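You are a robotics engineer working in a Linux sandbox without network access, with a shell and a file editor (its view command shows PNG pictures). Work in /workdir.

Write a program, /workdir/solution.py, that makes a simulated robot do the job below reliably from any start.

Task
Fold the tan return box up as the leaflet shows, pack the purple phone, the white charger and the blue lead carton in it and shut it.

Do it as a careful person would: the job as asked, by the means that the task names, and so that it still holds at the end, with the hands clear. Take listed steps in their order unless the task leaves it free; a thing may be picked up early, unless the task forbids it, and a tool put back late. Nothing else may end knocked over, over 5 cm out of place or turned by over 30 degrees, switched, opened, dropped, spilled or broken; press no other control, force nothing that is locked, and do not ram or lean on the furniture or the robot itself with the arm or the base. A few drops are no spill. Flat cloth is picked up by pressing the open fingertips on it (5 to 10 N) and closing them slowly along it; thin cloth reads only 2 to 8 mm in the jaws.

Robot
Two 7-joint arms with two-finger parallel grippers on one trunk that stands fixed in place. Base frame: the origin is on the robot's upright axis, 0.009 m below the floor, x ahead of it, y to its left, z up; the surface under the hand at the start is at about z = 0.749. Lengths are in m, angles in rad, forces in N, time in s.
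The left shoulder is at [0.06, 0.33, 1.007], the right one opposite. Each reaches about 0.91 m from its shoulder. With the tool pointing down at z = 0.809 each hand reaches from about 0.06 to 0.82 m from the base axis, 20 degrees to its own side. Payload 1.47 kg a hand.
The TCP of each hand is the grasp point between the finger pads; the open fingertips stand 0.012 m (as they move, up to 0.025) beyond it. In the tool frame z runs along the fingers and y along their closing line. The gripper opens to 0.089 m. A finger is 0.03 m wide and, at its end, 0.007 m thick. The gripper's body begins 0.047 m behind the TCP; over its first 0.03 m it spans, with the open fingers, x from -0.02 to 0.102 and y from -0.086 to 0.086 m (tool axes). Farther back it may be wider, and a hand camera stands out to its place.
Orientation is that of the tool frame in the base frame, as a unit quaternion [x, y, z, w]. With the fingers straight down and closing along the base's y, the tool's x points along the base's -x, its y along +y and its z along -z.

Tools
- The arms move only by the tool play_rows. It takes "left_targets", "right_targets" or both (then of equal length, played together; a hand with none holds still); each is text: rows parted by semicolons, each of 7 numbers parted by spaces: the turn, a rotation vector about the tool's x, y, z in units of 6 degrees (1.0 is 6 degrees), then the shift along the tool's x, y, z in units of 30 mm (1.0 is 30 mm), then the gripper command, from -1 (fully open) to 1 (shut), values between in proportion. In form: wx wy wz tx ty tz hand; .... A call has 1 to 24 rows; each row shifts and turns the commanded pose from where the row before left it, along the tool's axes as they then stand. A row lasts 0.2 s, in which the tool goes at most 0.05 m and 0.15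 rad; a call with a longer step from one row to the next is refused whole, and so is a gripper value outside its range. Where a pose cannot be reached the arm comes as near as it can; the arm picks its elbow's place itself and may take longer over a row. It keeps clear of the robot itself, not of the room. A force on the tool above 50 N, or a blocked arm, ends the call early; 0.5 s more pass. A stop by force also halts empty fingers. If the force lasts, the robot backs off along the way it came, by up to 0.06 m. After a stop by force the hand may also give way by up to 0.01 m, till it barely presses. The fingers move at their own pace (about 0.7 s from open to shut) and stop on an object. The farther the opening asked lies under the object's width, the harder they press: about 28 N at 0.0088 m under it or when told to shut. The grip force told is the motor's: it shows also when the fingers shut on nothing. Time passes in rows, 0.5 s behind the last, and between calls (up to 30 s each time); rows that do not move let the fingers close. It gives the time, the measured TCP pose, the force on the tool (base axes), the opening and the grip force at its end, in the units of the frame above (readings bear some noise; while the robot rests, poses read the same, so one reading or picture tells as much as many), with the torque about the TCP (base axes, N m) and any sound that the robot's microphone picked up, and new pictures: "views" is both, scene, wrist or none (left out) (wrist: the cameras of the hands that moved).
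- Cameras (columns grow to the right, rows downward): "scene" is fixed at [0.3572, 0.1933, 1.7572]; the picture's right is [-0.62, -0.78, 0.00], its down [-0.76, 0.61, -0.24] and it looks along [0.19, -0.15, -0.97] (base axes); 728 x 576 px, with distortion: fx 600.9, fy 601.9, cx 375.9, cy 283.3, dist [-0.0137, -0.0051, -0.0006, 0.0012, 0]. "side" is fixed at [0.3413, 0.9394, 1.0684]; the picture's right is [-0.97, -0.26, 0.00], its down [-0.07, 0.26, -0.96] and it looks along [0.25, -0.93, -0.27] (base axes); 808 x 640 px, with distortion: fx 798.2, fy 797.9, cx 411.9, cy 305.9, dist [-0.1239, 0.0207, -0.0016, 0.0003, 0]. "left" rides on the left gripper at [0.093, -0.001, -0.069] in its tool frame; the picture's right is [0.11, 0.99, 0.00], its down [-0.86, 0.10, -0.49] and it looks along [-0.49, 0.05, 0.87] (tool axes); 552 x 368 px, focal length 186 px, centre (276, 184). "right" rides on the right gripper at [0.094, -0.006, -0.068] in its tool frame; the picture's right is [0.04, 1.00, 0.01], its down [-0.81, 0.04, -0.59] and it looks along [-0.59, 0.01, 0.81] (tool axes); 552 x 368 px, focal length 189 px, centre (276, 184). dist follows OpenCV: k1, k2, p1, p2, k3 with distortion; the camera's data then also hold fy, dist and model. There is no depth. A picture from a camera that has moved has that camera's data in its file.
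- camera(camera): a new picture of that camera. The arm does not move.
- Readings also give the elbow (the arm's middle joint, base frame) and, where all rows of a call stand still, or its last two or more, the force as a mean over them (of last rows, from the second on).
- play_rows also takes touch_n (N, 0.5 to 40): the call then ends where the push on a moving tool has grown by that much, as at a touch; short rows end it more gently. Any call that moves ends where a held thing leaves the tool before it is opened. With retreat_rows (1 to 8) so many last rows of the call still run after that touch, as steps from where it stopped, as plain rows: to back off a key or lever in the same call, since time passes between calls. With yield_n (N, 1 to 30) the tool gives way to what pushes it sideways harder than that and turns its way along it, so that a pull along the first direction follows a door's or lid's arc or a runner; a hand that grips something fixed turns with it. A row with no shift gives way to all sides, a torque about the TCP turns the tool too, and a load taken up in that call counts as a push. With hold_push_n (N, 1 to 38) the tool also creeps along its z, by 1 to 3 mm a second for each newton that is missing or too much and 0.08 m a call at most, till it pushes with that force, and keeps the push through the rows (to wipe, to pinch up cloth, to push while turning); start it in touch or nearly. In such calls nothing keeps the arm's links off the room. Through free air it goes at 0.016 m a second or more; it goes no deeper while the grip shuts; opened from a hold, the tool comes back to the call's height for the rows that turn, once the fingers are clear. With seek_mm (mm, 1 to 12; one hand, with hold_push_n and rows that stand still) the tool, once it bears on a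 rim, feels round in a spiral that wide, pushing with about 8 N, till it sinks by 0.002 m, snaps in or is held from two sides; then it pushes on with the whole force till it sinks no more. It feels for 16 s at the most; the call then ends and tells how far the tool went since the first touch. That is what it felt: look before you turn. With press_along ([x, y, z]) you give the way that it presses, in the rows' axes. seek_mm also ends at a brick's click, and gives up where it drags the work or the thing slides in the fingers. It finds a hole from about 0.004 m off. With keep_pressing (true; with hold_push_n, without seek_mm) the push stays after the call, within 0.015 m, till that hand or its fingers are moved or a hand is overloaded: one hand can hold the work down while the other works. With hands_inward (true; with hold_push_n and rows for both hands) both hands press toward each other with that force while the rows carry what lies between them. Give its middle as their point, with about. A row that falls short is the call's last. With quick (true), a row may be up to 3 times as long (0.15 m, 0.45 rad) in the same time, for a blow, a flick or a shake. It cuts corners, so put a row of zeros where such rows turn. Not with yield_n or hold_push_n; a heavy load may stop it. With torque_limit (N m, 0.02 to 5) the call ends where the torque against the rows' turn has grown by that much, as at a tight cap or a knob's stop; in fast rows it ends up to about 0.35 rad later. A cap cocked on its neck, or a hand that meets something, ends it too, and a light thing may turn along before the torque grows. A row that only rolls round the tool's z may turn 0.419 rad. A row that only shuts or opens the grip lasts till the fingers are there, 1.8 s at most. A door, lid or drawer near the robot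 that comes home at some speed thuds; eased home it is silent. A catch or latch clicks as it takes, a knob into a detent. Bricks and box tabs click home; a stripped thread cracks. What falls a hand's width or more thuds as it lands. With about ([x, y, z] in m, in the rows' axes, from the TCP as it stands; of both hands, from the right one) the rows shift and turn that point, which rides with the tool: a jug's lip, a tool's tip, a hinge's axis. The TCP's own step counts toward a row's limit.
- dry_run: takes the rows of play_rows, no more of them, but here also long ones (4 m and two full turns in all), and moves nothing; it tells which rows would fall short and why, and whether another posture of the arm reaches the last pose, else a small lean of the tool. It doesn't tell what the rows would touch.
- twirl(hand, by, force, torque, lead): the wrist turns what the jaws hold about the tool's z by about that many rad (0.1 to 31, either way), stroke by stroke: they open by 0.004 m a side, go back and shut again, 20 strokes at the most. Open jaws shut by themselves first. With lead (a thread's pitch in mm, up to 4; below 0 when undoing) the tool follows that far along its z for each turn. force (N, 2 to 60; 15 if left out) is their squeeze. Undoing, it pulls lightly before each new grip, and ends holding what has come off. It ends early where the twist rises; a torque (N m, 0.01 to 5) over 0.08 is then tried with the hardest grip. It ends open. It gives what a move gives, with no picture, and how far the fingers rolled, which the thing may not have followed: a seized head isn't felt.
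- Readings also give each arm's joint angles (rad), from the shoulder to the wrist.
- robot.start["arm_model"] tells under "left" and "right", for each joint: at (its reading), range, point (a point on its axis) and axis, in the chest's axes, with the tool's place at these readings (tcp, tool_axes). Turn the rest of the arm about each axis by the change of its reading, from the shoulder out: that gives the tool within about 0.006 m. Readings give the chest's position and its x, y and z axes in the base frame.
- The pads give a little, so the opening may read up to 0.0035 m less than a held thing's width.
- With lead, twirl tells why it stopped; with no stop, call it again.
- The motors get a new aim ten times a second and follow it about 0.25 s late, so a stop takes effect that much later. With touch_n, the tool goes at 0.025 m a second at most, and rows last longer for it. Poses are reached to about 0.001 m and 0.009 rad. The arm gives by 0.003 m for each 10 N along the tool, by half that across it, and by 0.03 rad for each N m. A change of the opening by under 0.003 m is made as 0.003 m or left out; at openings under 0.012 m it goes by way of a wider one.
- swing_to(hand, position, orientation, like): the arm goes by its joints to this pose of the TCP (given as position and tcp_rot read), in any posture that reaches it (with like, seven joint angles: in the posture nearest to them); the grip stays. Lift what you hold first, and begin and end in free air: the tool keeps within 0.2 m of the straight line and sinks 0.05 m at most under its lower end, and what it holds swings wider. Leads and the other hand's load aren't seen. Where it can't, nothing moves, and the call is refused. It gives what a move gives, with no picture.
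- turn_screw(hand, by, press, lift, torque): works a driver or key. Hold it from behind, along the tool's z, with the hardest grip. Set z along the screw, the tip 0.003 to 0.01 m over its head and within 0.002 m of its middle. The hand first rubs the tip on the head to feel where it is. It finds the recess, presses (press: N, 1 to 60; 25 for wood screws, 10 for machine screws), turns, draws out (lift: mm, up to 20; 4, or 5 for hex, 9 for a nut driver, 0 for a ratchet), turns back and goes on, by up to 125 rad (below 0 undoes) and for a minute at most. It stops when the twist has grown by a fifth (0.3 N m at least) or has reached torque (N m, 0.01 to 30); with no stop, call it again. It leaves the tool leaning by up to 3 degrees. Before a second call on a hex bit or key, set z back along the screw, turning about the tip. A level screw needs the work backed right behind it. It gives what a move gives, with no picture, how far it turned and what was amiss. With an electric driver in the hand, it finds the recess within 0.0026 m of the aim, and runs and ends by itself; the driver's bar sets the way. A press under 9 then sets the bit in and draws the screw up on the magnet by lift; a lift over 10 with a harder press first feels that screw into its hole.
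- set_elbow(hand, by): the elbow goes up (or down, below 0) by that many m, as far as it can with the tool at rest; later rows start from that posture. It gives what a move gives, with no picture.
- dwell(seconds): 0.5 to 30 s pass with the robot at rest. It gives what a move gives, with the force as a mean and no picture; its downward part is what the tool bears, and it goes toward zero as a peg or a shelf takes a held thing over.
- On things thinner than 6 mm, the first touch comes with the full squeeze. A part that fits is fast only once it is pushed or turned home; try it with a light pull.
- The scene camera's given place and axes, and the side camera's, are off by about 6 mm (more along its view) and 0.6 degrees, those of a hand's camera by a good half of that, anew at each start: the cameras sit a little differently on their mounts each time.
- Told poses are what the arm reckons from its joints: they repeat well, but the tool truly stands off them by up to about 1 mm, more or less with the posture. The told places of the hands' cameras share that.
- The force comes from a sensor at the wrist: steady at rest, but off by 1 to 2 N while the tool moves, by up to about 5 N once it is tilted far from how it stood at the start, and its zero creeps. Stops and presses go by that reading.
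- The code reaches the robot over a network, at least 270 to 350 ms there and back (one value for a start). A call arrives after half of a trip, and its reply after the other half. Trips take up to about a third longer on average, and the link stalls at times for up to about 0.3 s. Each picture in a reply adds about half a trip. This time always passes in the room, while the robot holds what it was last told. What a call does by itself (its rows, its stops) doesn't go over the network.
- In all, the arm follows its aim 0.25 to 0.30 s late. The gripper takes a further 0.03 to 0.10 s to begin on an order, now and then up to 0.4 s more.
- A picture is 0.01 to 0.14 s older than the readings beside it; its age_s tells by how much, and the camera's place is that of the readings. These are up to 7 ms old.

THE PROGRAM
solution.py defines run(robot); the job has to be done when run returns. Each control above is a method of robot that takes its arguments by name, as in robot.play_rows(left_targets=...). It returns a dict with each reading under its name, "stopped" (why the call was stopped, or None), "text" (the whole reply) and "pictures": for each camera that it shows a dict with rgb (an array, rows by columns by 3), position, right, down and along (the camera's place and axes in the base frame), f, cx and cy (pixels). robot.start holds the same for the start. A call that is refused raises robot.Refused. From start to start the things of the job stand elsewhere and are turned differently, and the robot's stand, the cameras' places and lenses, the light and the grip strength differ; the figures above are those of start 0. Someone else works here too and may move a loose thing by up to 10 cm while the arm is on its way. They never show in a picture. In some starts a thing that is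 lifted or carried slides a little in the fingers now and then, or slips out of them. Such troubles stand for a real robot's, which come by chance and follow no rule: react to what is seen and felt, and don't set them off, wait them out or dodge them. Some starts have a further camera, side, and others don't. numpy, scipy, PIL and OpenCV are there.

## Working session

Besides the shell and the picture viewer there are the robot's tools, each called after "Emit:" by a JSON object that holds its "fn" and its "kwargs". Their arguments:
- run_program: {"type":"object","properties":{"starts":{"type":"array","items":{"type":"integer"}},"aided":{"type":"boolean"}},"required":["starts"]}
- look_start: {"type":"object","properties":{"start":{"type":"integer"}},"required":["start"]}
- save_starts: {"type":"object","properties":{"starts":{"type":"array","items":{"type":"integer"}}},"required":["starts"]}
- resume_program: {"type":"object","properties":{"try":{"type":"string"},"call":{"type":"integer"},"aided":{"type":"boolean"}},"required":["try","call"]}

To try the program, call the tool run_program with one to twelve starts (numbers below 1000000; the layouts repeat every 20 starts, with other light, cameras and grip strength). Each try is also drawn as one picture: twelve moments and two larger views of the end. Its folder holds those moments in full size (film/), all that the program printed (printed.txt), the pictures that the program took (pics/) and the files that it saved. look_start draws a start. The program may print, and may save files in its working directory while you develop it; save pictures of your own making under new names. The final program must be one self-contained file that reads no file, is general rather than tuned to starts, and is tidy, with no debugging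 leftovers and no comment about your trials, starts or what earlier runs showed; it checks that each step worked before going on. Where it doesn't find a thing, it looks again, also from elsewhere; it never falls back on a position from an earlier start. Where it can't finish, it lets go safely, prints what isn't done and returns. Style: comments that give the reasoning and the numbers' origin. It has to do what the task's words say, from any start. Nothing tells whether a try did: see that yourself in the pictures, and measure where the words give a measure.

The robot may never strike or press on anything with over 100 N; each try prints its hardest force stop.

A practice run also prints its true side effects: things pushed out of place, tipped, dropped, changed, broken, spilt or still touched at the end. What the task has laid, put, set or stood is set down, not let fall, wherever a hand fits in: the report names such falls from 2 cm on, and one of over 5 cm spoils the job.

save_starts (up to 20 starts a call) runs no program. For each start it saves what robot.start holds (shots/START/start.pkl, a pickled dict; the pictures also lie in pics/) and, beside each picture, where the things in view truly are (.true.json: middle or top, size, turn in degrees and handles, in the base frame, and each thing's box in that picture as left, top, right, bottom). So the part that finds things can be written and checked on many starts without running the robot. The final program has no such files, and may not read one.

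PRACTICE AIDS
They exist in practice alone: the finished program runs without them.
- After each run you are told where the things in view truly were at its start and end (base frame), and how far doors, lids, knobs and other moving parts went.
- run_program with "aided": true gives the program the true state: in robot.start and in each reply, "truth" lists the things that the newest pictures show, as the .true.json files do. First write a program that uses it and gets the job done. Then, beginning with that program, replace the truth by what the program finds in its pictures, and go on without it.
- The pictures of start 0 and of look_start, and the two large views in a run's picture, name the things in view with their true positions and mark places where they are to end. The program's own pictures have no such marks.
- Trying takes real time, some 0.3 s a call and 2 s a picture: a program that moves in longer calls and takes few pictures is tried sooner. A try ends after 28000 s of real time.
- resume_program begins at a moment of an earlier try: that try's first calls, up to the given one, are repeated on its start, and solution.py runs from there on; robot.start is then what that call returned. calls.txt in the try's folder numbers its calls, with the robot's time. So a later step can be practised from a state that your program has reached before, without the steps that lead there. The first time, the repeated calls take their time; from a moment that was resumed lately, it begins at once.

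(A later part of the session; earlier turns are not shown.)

Emit:
{"fn": "run_program", "kwargs": {"starts": [13,16,17,20,24,26,39], "aided": true}}

```text
start 13: the program ran to its end; ended at 841 s after 389 calls; force stops 0; side effects: none; picture: runs/077_start13/film.png
truly, at the start (base frame, m): tan return box middle [0.521, 0.13, 0.732], turned 22.0 degrees; purple phone middle [0.524, -0.191, 0.768], turned -147.0 degrees; tan return box inside top [0.52, 0.132, 0.734], turned 22.0 degrees; white charger middle [0.492, -0.239, 0.748], turned 144.0 degrees; blue lead carton middle [0.47, -0.318, 0.746], turned 1.0 degrees; red job board middle [0.504, -0.26, 0.745], turned -12.0 degrees; tan return box left back ear middle [0.382, 0.174, 0.732], turned to 0.0 degrees (shut 90.0, open 0.0); tan return box back wall middle [0.486, 0.217, 0.732], turned to -0.0 degrees (shut 90.0, open 0.0); tan return box left side middle [0.416, 0.088, 0.732], turned to 0.0 degrees (shut 90.0, open 0.0); tan return box left lid wing middle [0.356, 0.262, 0.732], turned to 0.0 degrees (shut 90.0, open 0.0); tan return box lid middle [0.453, 0.299, 0.732], turned to 0.0 degrees (shut 90.0, open 0.0); tan return box left front ear middle [0.452, 0.001, 0.732], turned to 0.0 degrees (shut 90.0, open 0.0); tan return box front wall middle [0.556, 0.044, 0.732], turned to -0.0 degrees (shut 90.0, open 0.0); tan return box right back ear middle [0.591, 0.258, 0.732], turned to 0.0 degrees (shut 90.0, open 0.0); tan return box right side middle [0.626, 0.173, 0.732], turned to 0.0 degrees (shut 90.0, open 0.0); tan return box wall top middle [0.564, 0.023, 0.732], turned to -0.0 degrees (shut 90.0, open 0.0)
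truly, at the end (base frame, m): tan return box middle [0.467, 0.042, 0.732], turned -3.0 degrees; purple phone middle [0.465, 0.008, 0.738], turned 87.0 degrees; tan return box inside top [0.467, 0.044, 0.734], turned -3.0 degrees; white charger middle [0.515, 0.073, 0.744], turned 177.0 degrees; blue lead carton middle [0.438, 0.081, 0.743], turned -3.0 degrees; tan return box wall top middle [0.463, -0.029, 0.771], turned to 87.5 degrees (shut 90.0, open 0.0); tan return box front wall middle [0.463, -0.032, 0.751], turned to 89.2 degrees (shut 90.0, open 0.0); tan return box lid flap middle [0.464, -0.021, 0.758], turned to 86.4 degrees (shut 90.0, open 0.0); tan return box inner wall middle [0.463, -0.025, 0.752], turned to 91.5 degrees (shut 90.0, open 0.0); tan return box right front ear middle [0.534, -0.033, 0.752], turned to 89.4 degrees (shut 90.0, open 0.0); tan return box left front ear middle [0.392, -0.025, 0.752], turned to 89.4 degrees (shut 90.0, open 0.0); tan return box lid middle [0.468, 0.049, 0.771], turned to 92.4 degrees (shut 90.0, open 0.0); tan return box right lid wing middle [0.556, 0.041, 0.757], turned to 94.7 degrees (shut 90.0, open 0.0); tan return box left lid wing middle [0.38, 0.051, 0.757], turned to 95.8 degrees (shut 90.0, open 0.0); red job board middle [0.5, -0.263, 0.745], turned -10.0 degrees; tan return box right side middle [0.562, 0.037, 0.751], turned to 88.8 degrees (shut 90.0, open 0.0)
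truly, parts that move: tan return box left back ear turns from 90 (shut) to 0 (open) degrees: 0 at the start, -75.9 to 142.9 on the way, 89.1 at the end; tan return box back wall turns from 90 (shut) to 0 (open) degrees: -0 at the start, -0.1 to 90.7 on the way, 86.5 at the end; tan return box left side turns from 90 (shut) to 0 (open) degrees: 0 at the start, 0 to 159.8 on the way, 88.8 at the end; tan return box left lid wing turns from 90 (shut) to 0 (open) degrees: 0 at the start, -0.1 to 164.9 on the way, 95.8 at the end; tan return box lid turns from 90 (shut) to 0 (open) degrees: 0 at the start, -1.3 to 92.6 on the way, 92.4 at the end; tan return box left front ear turns from 90 (shut) to 0 (open) degrees: 0 at the start, -75.9 to 145.5 on the way, 89.4 at the end; tan return box front wall turns from 90 (shut) to 0 (open) degrees: -0 at the start, -0 to 90.9 on the way, 89.2 at the end; tan return box right back ear turns from 90 (shut) to 0 (open) degrees: 0 at the start, -74.2 to 149.3 on the way, 89.1 at the end
The box is folded, packed and shut.
time 840.2 calls 389

start 16: the program ran to its end; ended at 905 s after 402 calls; force stops 0; side effects: none; picture: runs/077_start16/film.png
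truly, at the start (base frame, m): tan return box middle [0.558, 0.252, 0.741], turned -7.0 degrees; purple phone middle [0.594, -0.215, 0.772], turned -79.0 degrees; tan return box inside top [0.558, 0.254, 0.743], turned -7.0 degrees; white charger middle [0.544, -0.172, 0.755], turned -51.0 degrees; blue lead carton middle [0.487, -0.115, 0.754], turned 34.0 degrees; red job board middle [0.548, -0.152, 0.752], turned -144.0 degrees; tan return box left side middle [0.445, 0.266, 0.741], turned to 0.0 degrees (shut 90.0, open 0.0); tan return box left front ear middle [0.434, 0.172, 0.741], turned to 0.0 degrees (shut 90.0, open 0.0); tan return box left back ear middle [0.457, 0.358, 0.741], turned to 0.0 degrees (shut 90.0, open 0.0); tan return box front wall middle [0.546, 0.159, 0.741], turned to -0.0 degrees (shut 90.0, open 0.0); tan return box inner wall middle [0.541, 0.115, 0.741], turned to 0.0 degrees (shut 90.0, open 0.0); tan return box wall top middle [0.543, 0.137, 0.741], turned to -0.0 degrees (shut 90.0, open 0.0); tan return box back wall middle [0.569, 0.344, 0.741], turned to -0.0 degrees (shut 90.0, open 0.0); tan return box left lid wing middle [0.478, 0.447, 0.741], turned to 0.0 degrees (shut 90.0, open 0.0); tan return box right front ear middle [0.658, 0.144, 0.741], turned to 0.0 degrees (shut 90.0, open 0.0); tan return box right side middle [0.67, 0.238, 0.741], turned to 0.0 degrees (shut 90.0, open 0.0)
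truly, at the end (base frame, m): tan return box middle [0.495, 0.123, 0.741], turned 9.0 degrees; purple phone middle [0.594, -0.215, 0.772], turned -79.0 degrees; tan return box inside top [0.495, 0.124, 0.743], turned 9.0 degrees; white charger middle [0.544, -0.172, 0.755], turned -51.0 degrees; blue lead carton middle [0.487, -0.115, 0.754], turned 34.0 degrees; tan return box lid flap middle [0.461, 0.336, 0.862], turned to 46.9 degrees (shut 90.0, open 0.0); tan return box lid middle [0.47, 0.28, 0.806], turned to -0.5 degrees (shut 90.0, open 0.0); tan return box left lid wing middle [0.384, 0.26, 0.819], turned to 97.4 degrees (shut 90.0, open 0.0); tan return box wall top middle [0.506, 0.053, 0.779], turned to 86.9 degrees (shut 90.0, open 0.0); tan return box right lid wing middle [0.558, 0.288, 0.819], turned to 96.4 degrees (shut 90.0, open 0.0); tan return box front wall middle [0.507, 0.049, 0.76], turned to 89.2 degrees (shut 90.0, open 0.0); tan return box inner wall middle [0.506, 0.056, 0.761], turned to 92.0 degrees (shut 90.0, open 0.0); red job board middle [0.548, -0.152, 0.752], turned -144.0 degrees; tan return box left front ear middle [0.436, 0.042, 0.76], turned to 89.5 degrees (shut 90.0, open 0.0); tan return box right front ear middle [0.576, 0.064, 0.76], turned to 89.5 degrees (shut 90.0, open 0.0); tan return box back wall middle [0.481, 0.211, 0.753], turned to 37.6 degrees (shut 90.0, open 0.0)
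truly, parts that move: tan return box left side turns from 90 (shut) to 0 (open) degrees: 0 at the start, 0 to 159.6 on the way, 89.3 at the end; tan return box left front ear turns from 90 (shut) to 0 (open) degrees: 0 at the start, -75.4 to 146.2 on the way, 89.5 at the end; tan return box left back ear turns from 90 (shut) to 0 (open) degrees: 0 at the start, -75.3 to 152.2 on the way, 86.3 at the end; tan return box front wall turns from 90 (shut) to 0 (open) degrees: -0 at the start, -0 to 90.8 on the way, 89.2 at the end; tan return box inner wall turns from 90 (shut) to 0 (open) degrees: 0 at the start, 0 to 107.4 on the way, 92 at the end; tan return box wall top turns from 90 (shut) to 0 (open) degrees: -0 at the start, -0 to 98.3 on the way, 86.9 at the end; tan return box back wall turns from 90 (shut) to 0 (open) degrees: -0 at the start, -0.1 to 88.7 on the way, 37.6 at the end; tan return box left lid wing turns from 90 (shut) to 0 (open) degrees: 0 at the start, 0 to 166.8 on the way, 97.4 at the end
  at call 71
Trying to fold the right side up: the right side didn't come up.
  at call 107
Trying to fold the left side up: the left side didn't come up.
  at call 127
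Trying to fold the left side up: the left side didn't come up.
  at call 271
Trying to raise the back wall: the back wall stands at only 0 degrees.
  at call 358
Trying to fold the lid's flap: the flap stands at only 20 degrees.
  at call 369
Trying to fold the lid's flap: the fingers missed the flap.
  at call 388
Trying to fold the lid's flap: the flap stands at only 31 degrees.
  at call 399
Trying to fold the lid's flap: the fingers missed the flap.
Not done: fold the lid's flap; pack the phone; pack the charger; pack the carton; shut the box.
time 904.6 calls 402

start 17: the program ran to its end; ended at 905 s after 408 calls; force stops 0; side effects: none; picture: runs/077_start17/film.png
truly, at the start (base frame, m): tan return box middle [0.573, 0.078, 0.732], turned 9.0 degrees; purple phone middle [0.71, -0.219, 0.764], turned 51.0 degrees; tan return box inside top [0.573, 0.08, 0.734], turned 9.0 degrees; white charger middle [0.69, -0.302, 0.747], turned 80.0 degrees; blue lead carton middle [0.652, -0.396, 0.745], turned 177.0 degrees; tan return box left side middle [0.461, 0.061, 0.732], turned to 0.0 degrees (shut 90.0, open 0.0); tan return box back wall middle [0.559, 0.17, 0.732], turned to -0.0 degrees (shut 90.0, open 0.0); tan return box left back ear middle [0.448, 0.153, 0.732], turned to 0.0 degrees (shut 90.0, open 0.0); tan return box front wall middle [0.587, -0.014, 0.732], turned to -0.0 degrees (shut 90.0, open 0.0); tan return box left front ear middle [0.476, -0.032, 0.732], turned to 0.0 degrees (shut 90.0, open 0.0); tan return box wall top middle [0.591, -0.036, 0.732], turned to -0.0 degrees (shut 90.0, open 0.0); tan return box inner wall middle [0.594, -0.058, 0.732], turned to 0.0 degrees (shut 90.0, open 0.0);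 tan return box right side middle [0.685, 0.095, 0.732], turned to 0.0 degrees (shut 90.0, open 0.0); tan return box lid middle [0.546, 0.257, 0.732], turned to -0.0 degrees (shut 90.0, open 0.0); tan return box left lid wing middle [0.443, 0.244, 0.732], turned to 0.0 degrees (shut 90.0, open 0.0); tan return box right back ear middle [0.671, 0.186, 0.732], turned to 0.0 degrees (shut 90.0, open 0.0)
truly, at the end (base frame, m): tan return box middle [0.514, 0.017, 0.732], turned -3.0 degrees; purple phone middle [0.508, -0.018, 0.738], turned 87.0 degrees; tan return box inside top [0.514, 0.019, 0.734], turned -3.0 degrees; white charger middle [0.561, 0.049, 0.744], turned -3.0 degrees; blue lead carton middle [0.485, 0.058, 0.742], turned 177.0 degrees; tan return box wall top middle [0.51, -0.054, 0.77], turned to 88.2 degrees (shut 90.0, open 0.0); tan return box front wall middle [0.51, -0.057, 0.751], turned to 89.2 degrees (shut 90.0, open 0.0); tan return box lid flap middle [0.511, -0.046, 0.757], turned to 86.2 degrees (shut 90.0, open 0.0); tan return box inner wall middle [0.51, -0.05, 0.752], turned to 90.7 degrees (shut 90.0, open 0.0); tan return box left front ear middle [0.439, -0.05, 0.752], turned to 89.5 degrees (shut 90.0, open 0.0); tan return box right front ear middle [0.581, -0.058, 0.752], turned to 89.4 degrees (shut 90.0, open 0.0); tan return box lid middle [0.515, 0.024, 0.771], turned to 92.8 degrees (shut 90.0, open 0.0); tan return box left lid wing middle [0.427, 0.026, 0.757], turned to 99.2 degrees (shut 90.0, open 0.0); tan return box right lid wing middle [0.602, 0.017, 0.757], turned to 97.4 degrees (shut 90.0, open 0.0); tan return box left side middle [0.42, 0.022, 0.751], turned to 88.9 degrees (shut 90.0, open 0.0); tan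 return box right side middle [0.608, 0.012, 0.751], turned to 88.8 degrees (shut 90.0, open 0.0)
truly, parts that move: tan return box left side turns from 90 (shut) to 0 (open) degrees: 0 at the start, 0 to 159.4 on the way, 88.9 at the end; tan return box back wall turns from 90 (shut) to 0 (open) degrees: -0 at the start, -0.1 to 90.7 on the way, 86.6 at the end; tan return box left back ear turns from 90 (shut) to 0 (open) degrees: 0 at the start, -74.7 to 148.5 on the way, 89.2 at the end; tan return box front wall turns from 90 (shut) to 0 (open) degrees: -0 at the start, -0 to 90.9 on the way, 89.2 at the end; tan return box left front ear turns from 90 (shut) to 0 (open) degrees: 0 at the start, -74.7 to 151.2 on the way, 89.5 at the end; tan return box wall top turns from 90 (shut) to 0 (open) degrees: -0 at the start, -0 to 98.4 on the way, 88.2 at the end; tan return box inner wall turns from 90 (shut) to 0 (open) degrees: 0 at the start, 0 to 108.1 on the way, 90.7 at the end; tan return box right side turns from 90 (shut) to 0 (open) degrees: 0 at the start, 0 to 159.4 on the way, 88.8 at the end
  at call 285
Trying to pack the phone: the phone wasn't found.
The box is folded, packed and shut.
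time 903.3 calls 408

start 20: the program ran to its end; ended at 769 s after 351 calls; force stops 0; side effects: none; picture: runs/077_start20/film.png
truly, at the start (base frame, m): tan return box middle [0.558, 0.165, 0.751], turned 2.0 degrees; purple phone middle [0.631, -0.121, 0.784], turned 4.0 degrees; tan return box inside top [0.558, 0.166, 0.752], turned 2.0 degrees; white charger middle [0.559, -0.155, 0.766], turned 148.0 degrees; blue lead carton middle [0.484, -0.155, 0.765], turned 112.0 degrees; tan return box left side middle [0.445, 0.161, 0.751], turned to 0.0 degrees (shut 90.0, open 0.0); tan return box left back ear middle [0.443, 0.254, 0.751], turned to 0.0 degrees (shut 90.0, open 0.0); red job board middle [0.564, -0.139, 0.762], turned -74.0 degrees; tan return box left front ear middle [0.448, 0.067, 0.751], turned to 0.0 degrees (shut 90.0, open 0.0); tan return box left lid wing middle [0.449, 0.345, 0.751], turned to 0.0 degrees (shut 90.0, open 0.0); tan return box back wall middle [0.555, 0.258, 0.751], turned to -0.0 degrees (shut 90.0, open 0.0); tan return box front wall middle [0.561, 0.071, 0.751], turned to -0.0 degrees (shut 90.0, open 0.0); tan return box lid middle [0.553, 0.346, 0.751], turned to 0.0 degrees (shut 90.0, open 0.0); tan return box wall top middle [0.561, 0.049, 0.751], turned to 0.0 degrees (shut 90.0, open 0.0); tan return box inner wall middle [0.562, 0.027, 0.751], turned to 0.0 degrees (shut 90.0, open 0.0); tan return box right side middle [0.671, 0.168, 0.751], turned to 0.0 degrees (shut 90.0, open 0.0)
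truly, at the end (base frame, m): tan return box middle [0.485, 0.09, 0.751], turned 8.0 degrees; purple phone middle [0.631, -0.121, 0.784], turned 4.0 degrees; tan return box inside top [0.485, 0.091, 0.752], turned 8.0 degrees; white charger middle [0.559, -0.155, 0.766], turned 148.0 degrees; blue lead carton middle [0.484, -0.155, 0.765], turned 112.0 degrees; tan return box lid flap middle [0.458, 0.28, 0.892], turned to 54.5 degrees (shut 90.0, open 0.0); tan return box lid middle [0.464, 0.237, 0.827], turned to 7.2 degrees (shut 90.0, open 0.0); tan return box left lid wing middle [0.378, 0.216, 0.838], turned to 96.2 degrees (shut 90.0, open 0.0); tan return box wall top middle [0.495, 0.019, 0.789], turned to 88.5 degrees (shut 90.0, open 0.0); tan return box right lid wing middle [0.552, 0.241, 0.838], turned to 96.9 degrees (shut 90.0, open 0.0); red job board middle [0.564, -0.139, 0.762], turned -74.0 degrees; tan return box front wall middle [0.495, 0.016, 0.77], turned to 89.2 degrees (shut 90.0, open 0.0); tan return box inner wall middle [0.494, 0.023, 0.77], turned to 90.5 degrees (shut 90.0, open 0.0); tan return box left front ear middle [0.425, 0.009, 0.77], turned to 89.5 degrees (shut 90.0, open 0.0); tan return box right front ear middle [0.565, 0.029, 0.77], turned to 89.5 degrees (shut 90.0, open 0.0); tan return box back wall middle [0.473, 0.177, 0.763], turned to 40.7 degrees (shut 90.0, open 0.0)
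truly, parts that move: tan return box left side turns from 90 (shut) to 0 (open) degrees: 0 at the start, 0 to 159.1 on the way, 88.8 at the end; tan return box left back ear turns from 90 (shut) to 0 (open) degrees: 0 at the start, -73.7 to 140.4 on the way, 83.9 at the end; tan return box left front ear turns from 90 (shut) to 0 (open) degrees: 0 at the start, -73.8 to 150.3 on the way, 89.5 at the end; tan return box left lid wing turns from 90 (shut) to 0 (open) degrees: 0 at the start, -0.9 to 164.2 on the way, 96.2 at the end; tan return box back wall turns from 90 (shut) to 0 (open) degrees: -0 at the start, -0.1 to 85.7 on the way, 40.7 at the end; tan return box front wall turns from 90 (shut) to 0 (open) degrees: -0 at the start, -0 to 90.9 on the way, 89.2 at the end; tan return box lid turns from 90 (shut) to 0 (open) degrees: 0 at the start, 0 to 13.7 on the way, 7.2 at the end; tan return box wall top turns from 90 (shut) to 0 (open) degrees: 0 at the start, 0 to 98.3 on the way, 88.5 at the end
  at call 64
Trying to fold the right side up: the right side didn't come up.
  at call 83
Trying to fold the right side up: the right side didn't come up.
  at call 227
Trying to raise the back wall: the fingers missed the flap.
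  at call 315
Trying to fold the lid's flap: the flap stands at only 10 degrees.
  at call 326
Trying to fold the lid's flap: the fingers missed the flap.
  at call 337
Trying to fold the lid's flap: the fingers missed the flap.
  at call 348
Trying to fold the lid's flap: the fingers missed the flap.
Not done: fold the lid's flap; pack the phone; pack the charger; pack the carton; shut the box.
time 768.5 calls 351

start 24: the program ran to its end; ended at 891 s after 386 calls; force stops 0; side effects: none; picture: runs/077_start24/film.png
truly, at the start (base frame, m): tan return box middle [0.631, 0.17, 0.735], turned 11.0 degrees; purple phone middle [0.646, -0.148, 0.766], turned 151.0 degrees; tan return box inside top [0.631, 0.172, 0.736], turned 11.0 degrees; white charger middle [0.725, -0.114, 0.751], turned 61.0 degrees; blue lead carton middle [0.799, -0.127, 0.748], turned 89.0 degrees; tan return box left side middle [0.52, 0.149, 0.735], turned to 0.0 degrees (shut 90.0, open 0.0); tan return box left back ear middle [0.503, 0.24, 0.735], turned to 0.0 degrees (shut 90.0, open 0.0); tan return box left front ear middle [0.537, 0.056, 0.735], turned to 0.0 degrees (shut 90.0, open 0.0); tan return box left lid wing middle [0.495, 0.331, 0.735], turned to 0.0 degrees (shut 90.0, open 0.0); tan return box back wall middle [0.614, 0.262, 0.735], turned to -0.0 degrees (shut 90.0, open 0.0); tan return box front wall middle [0.648, 0.078, 0.735], turned to -0.0 degrees (shut 90.0, open 0.0); tan return box wall top middle [0.652, 0.056, 0.735], turned to 0.0 degrees (shut 90.0, open 0.0); tan return box lid middle [0.597, 0.348, 0.735], turned to 0.0 degrees (shut 90.0, open 0.0); tan return box inner wall middle [0.656, 0.035, 0.735], turned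 to 0.0 degrees (shut 90.0, open 0.0); red job board middle [0.719, -0.139, 0.745], turned 109.0 degrees; tan return box lid flap middle [0.582, 0.43, 0.735], turned to 0.0 degrees (shut 90.0, open 0.0)
truly, at the end (base frame, m): tan return box middle [0.606, 0.076, 0.735], turned 10.0 degrees; purple phone middle [0.608, 0.039, 0.74], turned 100.0 degrees; tan return box inside top [0.605, 0.078, 0.736], turned 10.0 degrees; white charger middle [0.646, 0.12, 0.748], turned 9.0 degrees; blue lead carton middle [0.571, 0.11, 0.745], turned 10.0 degrees; tan return box wall top middle [0.617, 0.006, 0.773], turned to 89.5 degrees (shut 90.0, open 0.0); tan return box front wall middle [0.618, 0.003, 0.754], turned to 89.2 degrees (shut 90.0, open 0.0); tan return box lid flap middle [0.616, 0.014, 0.759], turned to 86.2 degrees (shut 90.0, open 0.0); tan return box inner wall middle [0.617, 0.01, 0.754], turned to 89.5 degrees (shut 90.0, open 0.0); tan return box left front ear middle [0.548, -0.006, 0.754], turned to 89.5 degrees (shut 90.0, open 0.0); tan return box right front ear middle [0.687, 0.018, 0.754], turned to 89.5 degrees (shut 90.0, open 0.0); red job board middle [0.719, -0.139, 0.745], turned 109.0 degrees; tan return box lid middle [0.604, 0.083, 0.773], turned to 92.8 degrees (shut 90.0, open 0.0); tan return box left lid wing middle [0.519, 0.066, 0.759], turned to 99.5 degrees (shut 90.0, open 0.0); tan return box right lid wing middle [0.691, 0.095, 0.759], turned to 99.7 degrees (shut 90.0, open 0.0); tan return box left side middle [0.513, 0.06, 0.754], turned to 89.3 degrees (shut 90.0, open 0.0)
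truly, parts that move: tan return box left side turns from 90 (shut) to 0 (open) degrees: 0 at the start, 0 to 159.5 on the way, 89.3 at the end; tan return box left back ear turns from 90 (shut) to 0 (open) degrees: 0 at the start, -75.2 to 150.5 on the way, 89.2 at the end; tan return box left front ear turns from 90 (shut) to 0 (open) degrees: 0 at the start, -75.2 to 151.2 on the way, 89.5 at the end; tan return box left lid wing turns from 90 (shut) to 0 (open) degrees: 0 at the start, -0.1 to 171.5 on the way, 99.5 at the end; tan return box back wall turns from 90 (shut) to 0 (open) degrees: -0 at the start, -0.1 to 90.7 on the way, 86.6 at the end; tan return box front wall turns from 90 (shut) to 0 (open) degrees: -0 at the start, -0 to 90.7 on the way, 89.2 at the end; tan return box wall top turns from 90 (shut) to 0 (open) degrees: 0 at the start, 0 to 98.2 on the way, 89.5 at the end; tan return box lid turns from 90 (shut) to 0 (open) degrees: 0 at the start, -2.1 to 92.9 on the way, 92.8 at the end
The box is folded, packed and shut.
time 889.4 calls 386

start 26: the program ran to its end; ended at 676 s after 310 calls; force stops 0; side effects: none; picture: runs/077_start26/film.png
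truly, at the start (base frame, m): tan return box middle [0.503, 0.136, 0.735], turned 34.0 degrees; purple phone middle [0.696, -0.185, 0.77], turned -165.0 degrees; tan return box inside top [0.502, 0.137, 0.736], turned 34.0 degrees; white charger middle [0.616, -0.252, 0.751], turned -63.0 degrees; blue lead carton middle [0.548, -0.313, 0.748], turned 2.0 degrees; tan return box left side middle [0.409, 0.072, 0.735], turned to 0.0 degrees (shut 90.0, open 0.0); tan return box back wall middle [0.45, 0.213, 0.735], turned to -0.0 degrees (shut 90.0, open 0.0); tan return box left back ear middle [0.357, 0.149, 0.735], turned to 0.0 degrees (shut 90.0, open 0.0); tan return box front wall middle [0.555, 0.059, 0.735], turned to -0.0 degrees (shut 90.0, open 0.0); tan return box left front ear middle [0.463, -0.005, 0.735], turned to 0.0 degrees (shut 90.0, open 0.0); tan return box wall top middle [0.568, 0.041, 0.735], turned to -0.0 degrees (shut 90.0, open 0.0); tan return box lid middle [0.401, 0.286, 0.735], turned to -0.0 degrees (shut 90.0, open 0.0); tan return box left lid wing middle [0.314, 0.229, 0.735], turned to 0.0 degrees (shut 90.0, open 0.0); tan return box right side middle [0.596, 0.2, 0.735], turned to 0.0 degrees (shut 90.0, open 0.0); tan return box inner wall middle [0.58, 0.022, 0.735], turned to 0.0 degrees (shut 90.0, open 0.0); tan return box right back ear middle [0.544, 0.276, 0.735], turned to 0.0 degrees (shut 90.0, open 0.0)
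truly, at the end (base frame, m): tan return box middle [0.467, 0.015, 0.735], turned -4.0 degrees; purple phone middle [0.696, -0.185, 0.77], turned -165.0 degrees; tan return box inside top [0.467, 0.016, 0.736], turned -4.0 degrees; white charger middle [0.616, -0.252, 0.751], turned -63.0 degrees; blue lead carton middle [0.548, -0.313, 0.748], turned 2.0 degrees; tan return box lid flap middle [0.482, 0.216, 0.868], turned to 53.7 degrees (shut 90.0, open 0.0); tan return box lid middle [0.478, 0.167, 0.807], turned to 0.5 degrees (shut 90.0, open 0.0); tan return box left lid wing middle [0.39, 0.166, 0.819], turned to 94.7 degrees (shut 90.0, open 0.0); tan return box wall top middle [0.462, -0.056, 0.773], turned to 87.3 degrees (shut 90.0, open 0.0); tan return box right lid wing middle [0.565, 0.153, 0.819], turned to 97.3 degrees (shut 90.0, open 0.0); tan return box front wall middle [0.462, -0.06, 0.754], turned to 89.2 degrees (shut 90.0, open 0.0); tan return box inner wall middle [0.462, -0.052, 0.755], turned to 91.6 degrees (shut 90.0, open 0.0); tan return box left front ear middle [0.391, -0.051, 0.754], turned to 89.5 degrees (shut 90.0, open 0.0); tan return box right front ear middle [0.533, -0.061, 0.754], turned to 89.5 degrees (shut 90.0, open 0.0); tan return box back wall middle [0.474, 0.103, 0.748], turned to 42.0 degrees (shut 90.0, open 0.0); tan return box left side middle [0.373, 0.022, 0.754], turned to 88.8 degrees (shut 90.0, open 0.0)
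truly, parts that move: tan return box left side turns from 90 (shut) to 0 (open) degrees: 0 at the start, 0 to 158.9 on the way, 88.8 at the end; tan return box back wall turns from 90 (shut) to 0 (open) degrees: -0 at the start, -0.1 to 89.3 on the way, 42 at the end; tan return box left back ear turns from 90 (shut) to 0 (open) degrees: 0 at the start, -73.1 to 151 on the way, 85.7 at the end; tan return box front wall turns from 90 (shut) to 0 (open) degrees: -0 at the start, -0 to 90.8 on the way, 89.2 at the end; tan return box left front ear turns from 90 (shut) to 0 (open) degrees: 0 at the start, -73.2 to 149.3 on the way, 89.5 at the end; tan return box wall top turns from 90 (shut) to 0 (open) degrees: -0 at the start, -0.1 to 98.3 on the way, 87.3 at the end; tan return box lid turns from 90 (shut) to 0 (open) degrees: -0 at the start, -0.8 to 8.1 on the way, 0.5 at the end; tan return box left lid wing turns from 90 (shut) to 0 (open) degrees: 0 at the start, 0 to 162.5 on the way, 94.7 at the end
  at call 271
Trying to pack the phone: the fingers can't get at the phone.
  at call 283
Trying to pack the phone: the fingers can't get at the phone.
  at call 295
Trying to pack the phone: the fingers can't get at the phone.
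  at call 307
Trying to pack the phone: the fingers can't get at the phone.
Not done: pack the phone; pack the charger; pack the carton; shut the box.
time 675.4 calls 310

start 39: the program ran to its end; ended at 894 s after 396 calls; force stops 0; side effects: none; picture: runs/077_start39/film.png
truly, at the start (base frame, m): tan return box middle [0.678, 0.039, 0.746], turned 40.0 degrees; purple phone middle [0.598, -0.26, 0.779], turned -166.0 degrees; tan return box inside top [0.677, 0.04, 0.748], turned 40.0 degrees; white charger middle [0.659, -0.258, 0.762], turned 0.0 degrees; blue lead carton middle [0.737, -0.24, 0.76], turned -175.0 degrees; tan return box left lid wing middle [0.48, 0.112, 0.746], turned to 0.0 degrees (shut 90.0, open 0.0); tan return box left back ear middle [0.532, 0.036, 0.746], turned to 0.0 degrees (shut 90.0, open 0.0); tan return box lid middle [0.561, 0.177, 0.746], turned to -0.0 degrees (shut 90.0, open 0.0); tan return box lid flap middle [0.507, 0.241, 0.746], turned to 0.0 degrees (shut 90.0, open 0.0); tan return box left side middle [0.592, -0.034, 0.746], turned to 0.0 degrees (shut 90.0, open 0.0); tan return box back wall middle [0.618, 0.11, 0.746], turned to -0.0 degrees (shut 90.0, open 0.0); red job board middle [0.68, -0.244, 0.757], turned 107.0 degrees; tan return box left front ear middle [0.653, -0.106, 0.746], turned to 0.0 degrees (shut 90.0, open 0.0); tan return box right lid wing middle [0.639, 0.246, 0.746], turned to 0.0 degrees (shut 90.0, open 0.0)
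truly, at the end (base frame, m): tan return box middle [0.613, 0.073, 0.746], turned 2.0 degrees; purple phone middle [0.598, -0.26, 0.779], turned -166.0 degrees; tan return box inside top [0.613, 0.075, 0.748], turned 2.0 degrees; white charger middle [0.659, -0.258, 0.762], turned 0.0 degrees; blue lead carton middle [0.737, -0.24, 0.76], turned -175.0 degrees; tan return box lid flap middle [0.607, 0.274, 0.881], turned to 53.0 degrees (shut 90.0, open 0.0); tan return box lid middle [0.609, 0.226, 0.819], turned to 0.5 degrees (shut 90.0, open 0.0); tan return box left lid wing middle [0.521, 0.215, 0.831], turned to 96.6 degrees (shut 90.0, open 0.0); tan return box wall top middle [0.615, 0.002, 0.784], turned to 88.5 degrees (shut 90.0, open 0.0); tan return box right lid wing middle [0.697, 0.22, 0.831], turned to 97.0 degrees (shut 90.0, open 0.0); tan return box front wall middle [0.615, -0.001, 0.765], turned to 89.2 degrees (shut 90.0, open 0.0); tan return box inner wall middle [0.615, 0.006, 0.766], turned to 90.4 degrees (shut 90.0, open 0.0); tan return box left front ear middle [0.544, 0.0, 0.765], turned to 89.5 degrees (shut 90.0, open 0.0); tan return box right front ear middle [0.686, 0.004, 0.765], turned to 89.5 degrees (shut 90.0, open 0.0); red job board middle [0.68, -0.244, 0.757], turned 107.0 degrees; tan return box back wall middle [0.611, 0.161, 0.759], turned to 42.7 degrees (shut 90.0, open 0.0)
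truly, parts that move: tan return box left lid wing turns from 90 (shut) to 0 (open) degrees: 0 at the start, -0.1 to 164.9 on the way, 96.6 at the end; tan return box left back ear turns from 90 (shut) to 0 (open) degrees: 0 at the start, -73.4 to 149.3 on the way, 84.7 at the end; tan return box lid turns from 90 (shut) to 0 (open) degrees: -0 at the start, -1.4 to 7.4 on the way, 0.5 at the end; tan return box lid flap turns from 90 (shut) to 0 (open) degrees: 0 at the start, -20.1 to 100.6 on the way, 53 at the end; tan return box left side turns from 90 (shut) to 0 (open) degrees: 0 at the start, 0 to 159 on the way, 88.8 at the end; tan return box back wall turns from 90 (shut) to 0 (open) degrees: -0 at the start, -0.1 to 90.7 on the way, 42.7 at the end; tan return box left front ear turns from 90 (shut) to 0 (open) degrees: 0 at the start, -73.4 to 149.5 on the way, 89.5 at the end; tan return box right lid wing turns from 90 (shut) to 0 (open) degrees: 0 at the start, 0 to 165.6 on the way, 97 at the end
  at call 211
Trying to raise the back wall: the back wall stands at only 0 degrees.
  at call 321
Trying to pack the phone: the phone wasn't found.
  at call 345
Trying to pack the phone: the phone wasn't found.
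  at call 369
Trying to pack the phone: the phone wasn't found.
  at call 393
Trying to pack the phone: the phone wasn't found.
Not done: pack the phone; pack the charger; pack the carton; shut the box.
time 894.0 calls 396
```

```bash
cd /workdir && ./s 77 | grep -v '^ *$' | cut -c1-200; ./t 77.20 'raise the back' | cut -c1-170 | head -42
```

```text
077_start13 840s err3.6 pinch 5 8 11 | RS87 LS88 RBE86,LBE81 RFE87,LFE82 RS88,LS89 clickclick FW88,WT87,IW92 BW43,LID-0,F9 RW149 LW149 F54 BW86,LID91,F87,RW95,LW97
077_start16 905s err3.6 pinch 2 8 0 0 0 14 0 | 
   !!71 the right side didn't come up
   RS86 
   !!107 the left side didn't come up
   !!127 the left side didn't come up
   LS88 RBE84,LBE86 RFE87,LFE83 RS87,LS89 clickclick FW90,WT87,IW92 
   !!269 the back wall stands at only 0 degrees
   BW43,LID-0,F10 RW148 LW150 
   !!356 the flap stands at only 20 degrees
   !!369 the fingers missed the flap
   !!386 the flap stands at only 31 degrees
   !!399 the fingers missed the flap
   F47
077_start17 903s err2.6 pinch 7 10 11 | RS87 LS88 RBE84,LBE85 RFE84,LFE85 RS87,LS89 clickclick FW88,WT88,IW91 BW43,LID-0,F9 RW148 LW149 F54 
   !!284 the phone wasn't found
   BW86,LID93,F87,RW98,LW100
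077_start20 768s err1.8 pinch 0 2 7 12 0 | 
   !!64 the right side didn't come up
   !!83 the right side didn't come up
   RS86 LS88 RBE84,LBE79 RFE84,LFE86 RS87,LS88 clickclick FW90,WT88,IW90 
   !!227 the fingers missed the flap
   BW37,LID6,F9 RW147 LW147 
   !!313 the flap stands at only 10 degrees
   !!326 the fingers missed the flap
   !!337 the fingers missed the flap
   !!348 the fingers missed the flap
   F54
077_start24 889s err2.9 pinch 11 14 | RS88 LS88 RBE85,LBE86 RFE84,LFE86 RS87,LS89 clickclick FW88,WT90,IW89 BW43,LID-1,F10 RW148 LW149 F54 BW86,LID92,F86,RW100,LW100
077_start26 675s err1.1 pinch 8 | RS87 LS88 RBE86,LBE86 RFE84,LFE85 RS88,LS88 clickclick FW89,WT87,IW92 BW43,LID-1,F10 RW147 LW149 F54 
   !!270 the fingers can't get at the phone
   !!282 the fingers can't get at the phone
   !!294 the fingers can't get at the phone
   !!306 the fingers can't get at the phone
077_start39 894s err3.1 pinch 8 10 24 | RS88 LS88 RBE86,LBE85 RFE85,LFE85 RS85,LS88 clickclick FW89,WT89,IW90 
   !!209 the back wall stands at only 0 degrees
   BW43,LID-0,F10 RW145 LW144 F53 
   !!320 the phone wasn't found
   !!344 the phone wasn't found
   !!368 the phone wasn't found
   !!392 the phone wasn't found
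===== raise the back wall
[211] hold L:-19.5,271.3,170.0 F0.2,0.6,0.0 g30.0/0 R:-0.8,148.8,87.5 F-0.7,-0.6,1.3 g0.0/15 |  | box -0.6,0.6 0
   look err [-0.2  0.6] -0.28 BW=0(-0.0) LID=0(0.0)
[214] hold R:-0.9,149.1,5.6 F-2.8,-4.6,31.6 g0.0/15 |  | box 0.2,-0.4 1
[215] hover L:-0.6,244.7,100.4 F-0.1,-0.1,-0.7 g80.1/0 |  | box 0.2,-0.4 1
   look err [-0.6  0.5] -0.08 BW=0(-0.0) LID=0(0.1)
[218] pinch L:-0.8,244.8,1.0 F-1.8,1.1,10.3 g81.9/5 |  | box 0.5,-0.3 0
[219] pinch L:-0.2,244.0,1.0 F-2.2,0.5,15.3 g73.5/8 |  | box 0.5,-0.3 0
[220] pinch L:-6.8,243.1,0.9 F-0.3,1.0,1.7 g58.8/0 | F=4 | box 0.5,-0.3 0 stopped in row 7 (left hand): the held thing left the tool; the commanded pose is now the measur
[221] pinch L:0.6,243.9,9.7 F-0.1,-0.1,0.0 g80.4/0 R:0.2,149.1,5.5 F-5.1,-6.7,33.8 g0.0/15 |  | box 0.5,-0.3 0
[222] bend L:0.4,262.4,3.9 F0.1,0.2,-0.4 g44.4/0 |  | box 0.5,-0.3 0
[223] bend L:0.9,245.6,23.4 F-3.6,11.8,4.6 g46.5/6 | F=48 | box 0.5,-0.3 0
[224] wait l:1.0,245.3,23.7 F-3.6,11.4,4.9 g46.5/6 r:0.3,149.1,5.5 F-4.9,-6.8,33.9 g0.0/15 |  | box 0.5,-0.3 0
[225] bend L:0.2,257.6,55.5 F0.1,0.3,-0.3 g44.1/0 | F=18 | box 0.5,-0.3 0
[226] raise_back L:3.9,271.9,9.7 F-2.9,27.4,9.4 g0.0/16 | F=16 | box 2.9,-4.7 0
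[227] take_card L:3.9,271.9,9.7 F-2.8,27.2,9.5 g0.0/16 |  | box 2.9,-4.7 0
!!!!! TROUBLE the fingers missed the flap
[228] withdraw L:4.9,271.1,8.9 F0.3,0.3,1.7 g0.0/17 R:2.6,145.0,6.2 F-0.7,-0.8,2.1 g0.0/15 | F=8 | box 2.9,-4.7 0 stopped in row 7 (left hand): the held thing left the to
[229] withdraw L:4.3,272.0,9.2 F0.2,-0.0,0.9 g0.0/17 R:2.6,145.0,6.0 F-0.7,-0.5,3.0 g0.0/16 | F=10 | box 2.9,-4.7 0
[230] withdraw L:-14.1,272.2,129.6 F-0.2,0.4,-0.4 g0.0/17 R:-15.7,146.4,128.7 F-0.6,-0.3,1.0 g0.0/15 | F=17 | box 2.7,-5.7 0
[231] withdraw L:-20.1,270.9,169.5 F0.3,0.5,-0.3 g30.0/0 R:-20.1,-188.0,169.2 F-0.1,0.3,0.1 g30.0/0 |  | box 2.7,-5.7 0
   look err [-0.  0.] 0.11 BW=0(-0.1) LID=0(0.1)
[234] hold L:-20.2,270.5,170.2 F0.0,0.3,0.0 g30.0/0 R:0.5,150.5,87.5 F-0.9,-0.1,1.0 g0.0/17 |  | box 0.1,-0.4 0
   look err [-0.3  0.3] -0.34 BW=0(-0.1) LID=0(0.1)
[237] hold R:0.9,150.1,5.2 F-3.0,-3.9,31.5 g0.0/17 |  | box 0.7,0.1 1
[238] hover L:-1.2,243.7,100.0 F-0.1,0.4,-0.2 g79.5/0 |  | box 0.7,0.1 1
   look err [-1.8 -0.2] -0.55 BW=0(-0.0) LID=0(0.1)
[241] pinch L:-0.7,243.8,1.3 F0.1,0.2,8.5 g81.6/3 |  | box 2.0,0.4 1
[242] pinch L:-0.5,244.7,1.3 F-3.8,1.9,17.1 g74.1/9 |  | box 2.0,0.4 1
[243] pinch L:-0.3,244.5,10.7 F-0.1,0.3,-0.3 g80.4/0 | F=21 | box 2.0,0.4 1
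[244] bend L:-0.5,262.4,4.4 F0.1,0.4,-0.3 g43.5/0 |  | box 2.0,0.4 1
[245] bend L:-0.2,242.3,20.8 F0.4,3.9,-3.2 g44.4/1 | F=62 | box 2.0,0.4 1
[246] wait l:-0.2,242.0,21.0 F0.3,3.6,-3.1 g44.4/2 r:1.7,150.5,5.3 F-2.8,-3.7,31.1 g0.0/17 |  | box 2.0,0.4 1
[247] bend L:-0.9,258.0,56.2 F-0.1,0.3,0.0 g43.5/0 | F=30 | box 2.0,0.4 1
[248] raise_back L:0.2,254.6,7.8 F0.2,3.4,0.7 g3.3/18 | F=55 | box 2.0,0.4 1
[249] take_card L:0.2,254.6,7.8 F0.3,4.3,2.3 g3.3/18 |  | box 2.0,0.4 1
[250] let_go R:1.8,151.7,90.0 F-0.6,-0.0,0.9 g0.0/17 |  | box -0.3,-1.3 -0
[251] hold R:0.1,-9.2,3.2 F-6.2,-1.9,36.2 g0.0/17 |  | box -0.3,-1.3 -0
[252] hold R:0.1,-9.2,3.3 F-6.1,-2.1,32.1 g0.0/17 |  | box -0.3,-1.3 -0
[253] raise_back L:-0.0,54.0,184.0 F-1.4,2.1,-6.4 g2.7/18 | BW=85 F=-2 LID=14 RBE=89 | box -0.1,-0.3 -0
[254] wait l:0.5,54.0,184.3 F0.5,2.1,-6.6 g2.7/18 r:0.8,-8.6,3.4 F-4.5,-0.7,31.5 g0.0/17 |  | box -0.1,-0.3 -0
[255] raise_back L:0.5,209.7,126.1 F0.2,2.9,1.7 g3.3/18 | BW=37 LID=6 RBE=84 | box -0.1,-0.3 -0
```

```bash
cd /workdir && ./t 77.16 'raise the back' | cut -c1-150 | sed -n 7,24p; echo; ./t 77.39 'raise the back' | cut -c1-150 | sed -n 7,22p; echo; for s in 16 20; do grep -E 'pinch' runs/077_start$s/trace.txt | cut -c1-210 | sed -E 's/[0-9]+s pinch<bend<[a-z_]+//; s/ r:[^|]*\|/ |/; s/stopped in row ([0-9]+).*/STOP \1/' | head -12; echo; done
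```

```text
   look err [3.6 0.9] 0.84 BW=0(-0.0) LID=0(0.0)
[252] pinch L:-0.7,243.5,1.0 F0.4,0.6,8.9 g81.8/4 |  | box -3.6,-0.8 -1
[253] pinch L:-0.6,242.5,1.0 F-4.1,-1.8,17.8 g73.3/9 |  | box -3.6,-0.8 -1
[254] pinch L:-6.7,241.5,0.4 F-0.8,0.8,2.1 g58.1/0 | F=8 | box -3.6,-0.8 -1 stopped in row 8 (left hand): the held thing left the tool; the commanded 
[255] pinch L:-0.0,243.9,9.2 F0.1,0.4,-0.7 g79.9/0 R:-0.2,150.1,5.4 F-3.7,-6.5,30.4 g0.0/16 |  | box -3.6,-0.8 -1
[256] bend L:0.1,262.5,3.7 F-0.1,0.1,0.4 g43.6/0 |  | box -3.6,-0.8 -1
[257] bend L:0.0,244.5,23.3 F-2.4,9.4,3.0 g46.5/5 | F=54 | box -3.6,-0.8 -1
[258] wait l:0.1,244.3,23.3 F-2.4,8.8,3.1 g45.9/5 r:-0.2,150.2,5.4 F-3.1,-6.0,30.0 g0.0/16 |  | box -3.6,-0.8 -1
[259] bend L:0.6,257.5,55.9 F0.0,0.2,-0.3 g43.9/0 | F=23 | box -3.6,-0.8 -1
[260] raise_back L:3.0,271.0,11.9 F-2.9,25.0,9.7 g1.7/18 |  | box -1.3,-5.2 -1
[261] take_card L:3.0,271.0,11.9 F-2.8,24.9,9.6 g1.7/18 |  | box -1.3,-5.2 -1
[262] let_go R:2.0,145.8,21.0 F-0.4,0.4,-0.3 g0.0/16 | F=4 | box 5.0,-17.3 0 stopped in row 7 (left hand): the held thing left the tool; the commanded
[263] let_go L:0.1,253.9,7.5 F-0.2,-0.1,1.4 g0.0/17 R:2.0,145.5,90.8 F-0.1,0.4,0.1 g0.0/16 |  | box 5.2,-16.3 0
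[264] hold R:0.1,-10.3,3.1 F-6.8,-5.0,33.1 g0.0/16 | F=6 | box 5.2,-16.3 0
[265] raise_back L:1.2,54.7,185.5 F0.1,0.4,-0.4 g0.0/17 |  | box 5.2,-16.3 0
[266] wait l:1.2,54.5,185.5 F0.1,0.4,-0.4 g0.0/17 r:0.2,-10.2,3.1 F-6.6,-4.9,33.1 g0.0/15 |  | box 5.2,-16.3 0
[267] raise_back L:-0.2,208.4,125.0 F-0.1,0.4,-0.3 g0.0/18 | F=14 | box 5.2,-16.3 0
[268] leave_card L:-0.6,207.9,124.1 F-0.4,0.4,-0.6 g30.0/0 |  | box 5.2,-16.3 0

   look err [ 3.1 -0.6] 0.96 BW=0(-0.0) LID=0(0.0)
[192] pinch L:0.2,244.4,1.1 F-1.1,0.3,10.9 g82.0/5 |  | box -3.0,-0.0 -1
[193] pinch L:0.7,243.5,1.3 F-5.1,0.2,18.1 g72.7/10 |  | box -3.0,1.0 -1
[194] pinch L:0.5,244.0,10.1 F0.7,0.3,-0.3 g80.0/0 | F=12 | box -3.0,1.0 -1
[195] bend L:0.7,261.6,3.8 F0.4,0.1,0.6 g43.9/0 |  | box -3.0,1.0 -1
[196] bend L:0.2,243.6,22.3 F-2.6,7.3,1.8 g45.1/4 | F=58 | box -3.0,1.0 -1
[197] wait l:0.2,243.3,22.6 F-2.6,6.8,1.8 g45.1/4 r:-1.5,150.5,5.6 F-4.5,-5.0,29.1 g0.0/21 |  | box -3.0,1.0 -1
[198] bend L:0.7,256.8,56.0 F1.3,-0.0,-0.2 g43.9/0 | F=26 | box -3.0,1.0 -1
[199] raise_back L:3.4,273.3,11.9 F-1.7,20.6,7.6 g1.2/24 | F=21 | box -2.1,-2.1 -1
[200] take_card L:3.5,273.4,11.2 F-2.1,21.0,7.4 g1.2/23 |  | box -2.1,-2.1 -1
[201] let_go R:-0.9,148.2,7.7 F0.1,0.4,0.1 g0.0/20 | F=7 | box 0.7,-8.2 -1 stopped in row 6 (left hand): the held thing left the tool; the commanded p
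[202] let_go L:0.5,253.2,7.4 F1.2,-1.0,1.7 g0.0/22 R:-0.6,146.7,88.8 F-0.1,0.3,-0.1 g0.0/21 |  | box -0.2,-6.1 -1
[203] hold R:0.1,-10.9,3.5 F-6.3,-1.9,28.6 g0.0/21 |  | box -0.2,-6.1 -0
[204] hold R:0.1,-10.9,3.5 F-7.1,-2.7,30.5 g0.0/20 |  | box -0.2,-6.1 -0
[205] raise_back L:0.4,54.3,185.2 F0.8,-0.0,-0.5 g0.0/21 |  | box -0.2,-6.1 -0
[206] wait l:0.5,54.1,185.4 F0.9,0.2,-0.2 g0.0/21 r:0.3,-10.8,3.5 F-6.5,-2.4,30.3 g0.0/20 |  | box -0.2,-6.1 -0

[64]  L:96.1,30.9,0.9 F0.2,0.4,9.1 g81.8/4 |  | box -0.9,0.3 0
[65]  L:97.3,31.0,1.3 F-0.8,0.8,13.4 g73.6/9 |  | box -0.9,0.3 0
[66]  L:89.2,32.3,-2.3 F0.4,0.2,2.4 g58.4/0 |  | box -2.9,0.5 1 STOP 10
[67]  L:96.4,29.9,7.9 F-0.1,-0.2,-0.3 g79.9/0 R:-1.4,-40.7,3.8 F-5.0,-5.4,34.7 g0.0/16 | RS=2 | box -2.9,0.5 1
[84]  L:97.0,30.3,1.0 F0.3,-0.2,10.8 g81.8/5 |  | box -0.3,-0.0 0
[85]  L:97.6,30.3,1.1 F-1.0,0.9,15.5 g73.6/9 |  | box -0.3,-0.0 0
[86]  L:96.8,29.6,9.4 F0.2,0.1,-0.1 g79.9/0 | RS=8 | box -4.3,0.5 1
[100]  L:-96.0,30.4,0.9 F-0.1,0.3,10.4 g82.8/4 |  | box -0.3,-0.5 -0
[101]  L:-94.0,29.9,1.0 F-1.3,1.8,18.2 g73.9/12 |  | box -0.2,0.5 -0
[102]  L:-87.6,30.6,9.9 F-0.1,0.8,2.8 g56.8/0 |  | box -0.3,-0.5 -0 STOP 7
[103]  L:-97.4,29.4,9.0 F0.1,0.1,0.1 g80.5/0 R:2.2,-40.6,3.9 F-4.3,-2.6,32.0 g0.0/18 |  | box -0.3,-0.5 -0
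[120]  L:-96.6,30.2,0.7 F0.1,0.3,10.6 g82.5/4 |  | box 0.3,0.2 -0

[58]  L:96.0,30.1,1.0 F1.3,-0.4,9.3 g81.9/4 |  | box -0.9,0.5 -0
[59]  L:96.6,29.9,1.1 F-2.3,0.7,16.1 g73.5/8 |  | box -0.9,0.5 -0
[60]  L:96.2,29.5,9.7 F-0.4,0.2,-0.1 g80.4/0 |  | box -2.8,1.7 1
[77]  L:96.0,30.3,1.1 F0.6,-0.2,9.8 g81.9/4 |  | box -0.5,1.0 -0
[78]  L:96.3,30.2,1.2 F-1.4,0.5,14.2 g73.5/7 |  | box -0.5,1.0 -0
[79]  L:95.9,30.3,8.9 F-0.2,0.1,0.0 g79.5/0 | RS=2 | box -4.4,1.5 2
[96]  L:95.7,30.5,1.2 F1.0,-0.3,8.6 g81.3/3 |  | box -1.4,0.5 0
[97]  L:96.0,30.2,1.4 F-1.7,0.5,14.1 g74.1/9 |  | box -0.4,0.4 0
[98]  L:96.1,30.6,9.2 F-0.4,0.3,-0.1 g80.4/0 | RS=7 | box -4.4,1.0 1
[112]  L:-95.4,30.7,0.6 F1.1,-0.9,6.4 g81.3/3 |  | box -0.2,0.7 0
[113]  L:-93.7,30.5,0.4 F1.2,2.4,11.2 g75.3/10 |  | box -0.2,0.7 0
[114]  L:-96.8,31.1,9.4 F-0.0,0.3,-0.1 g80.1/0 | LS=12 | box -0.0,1.6 0
```

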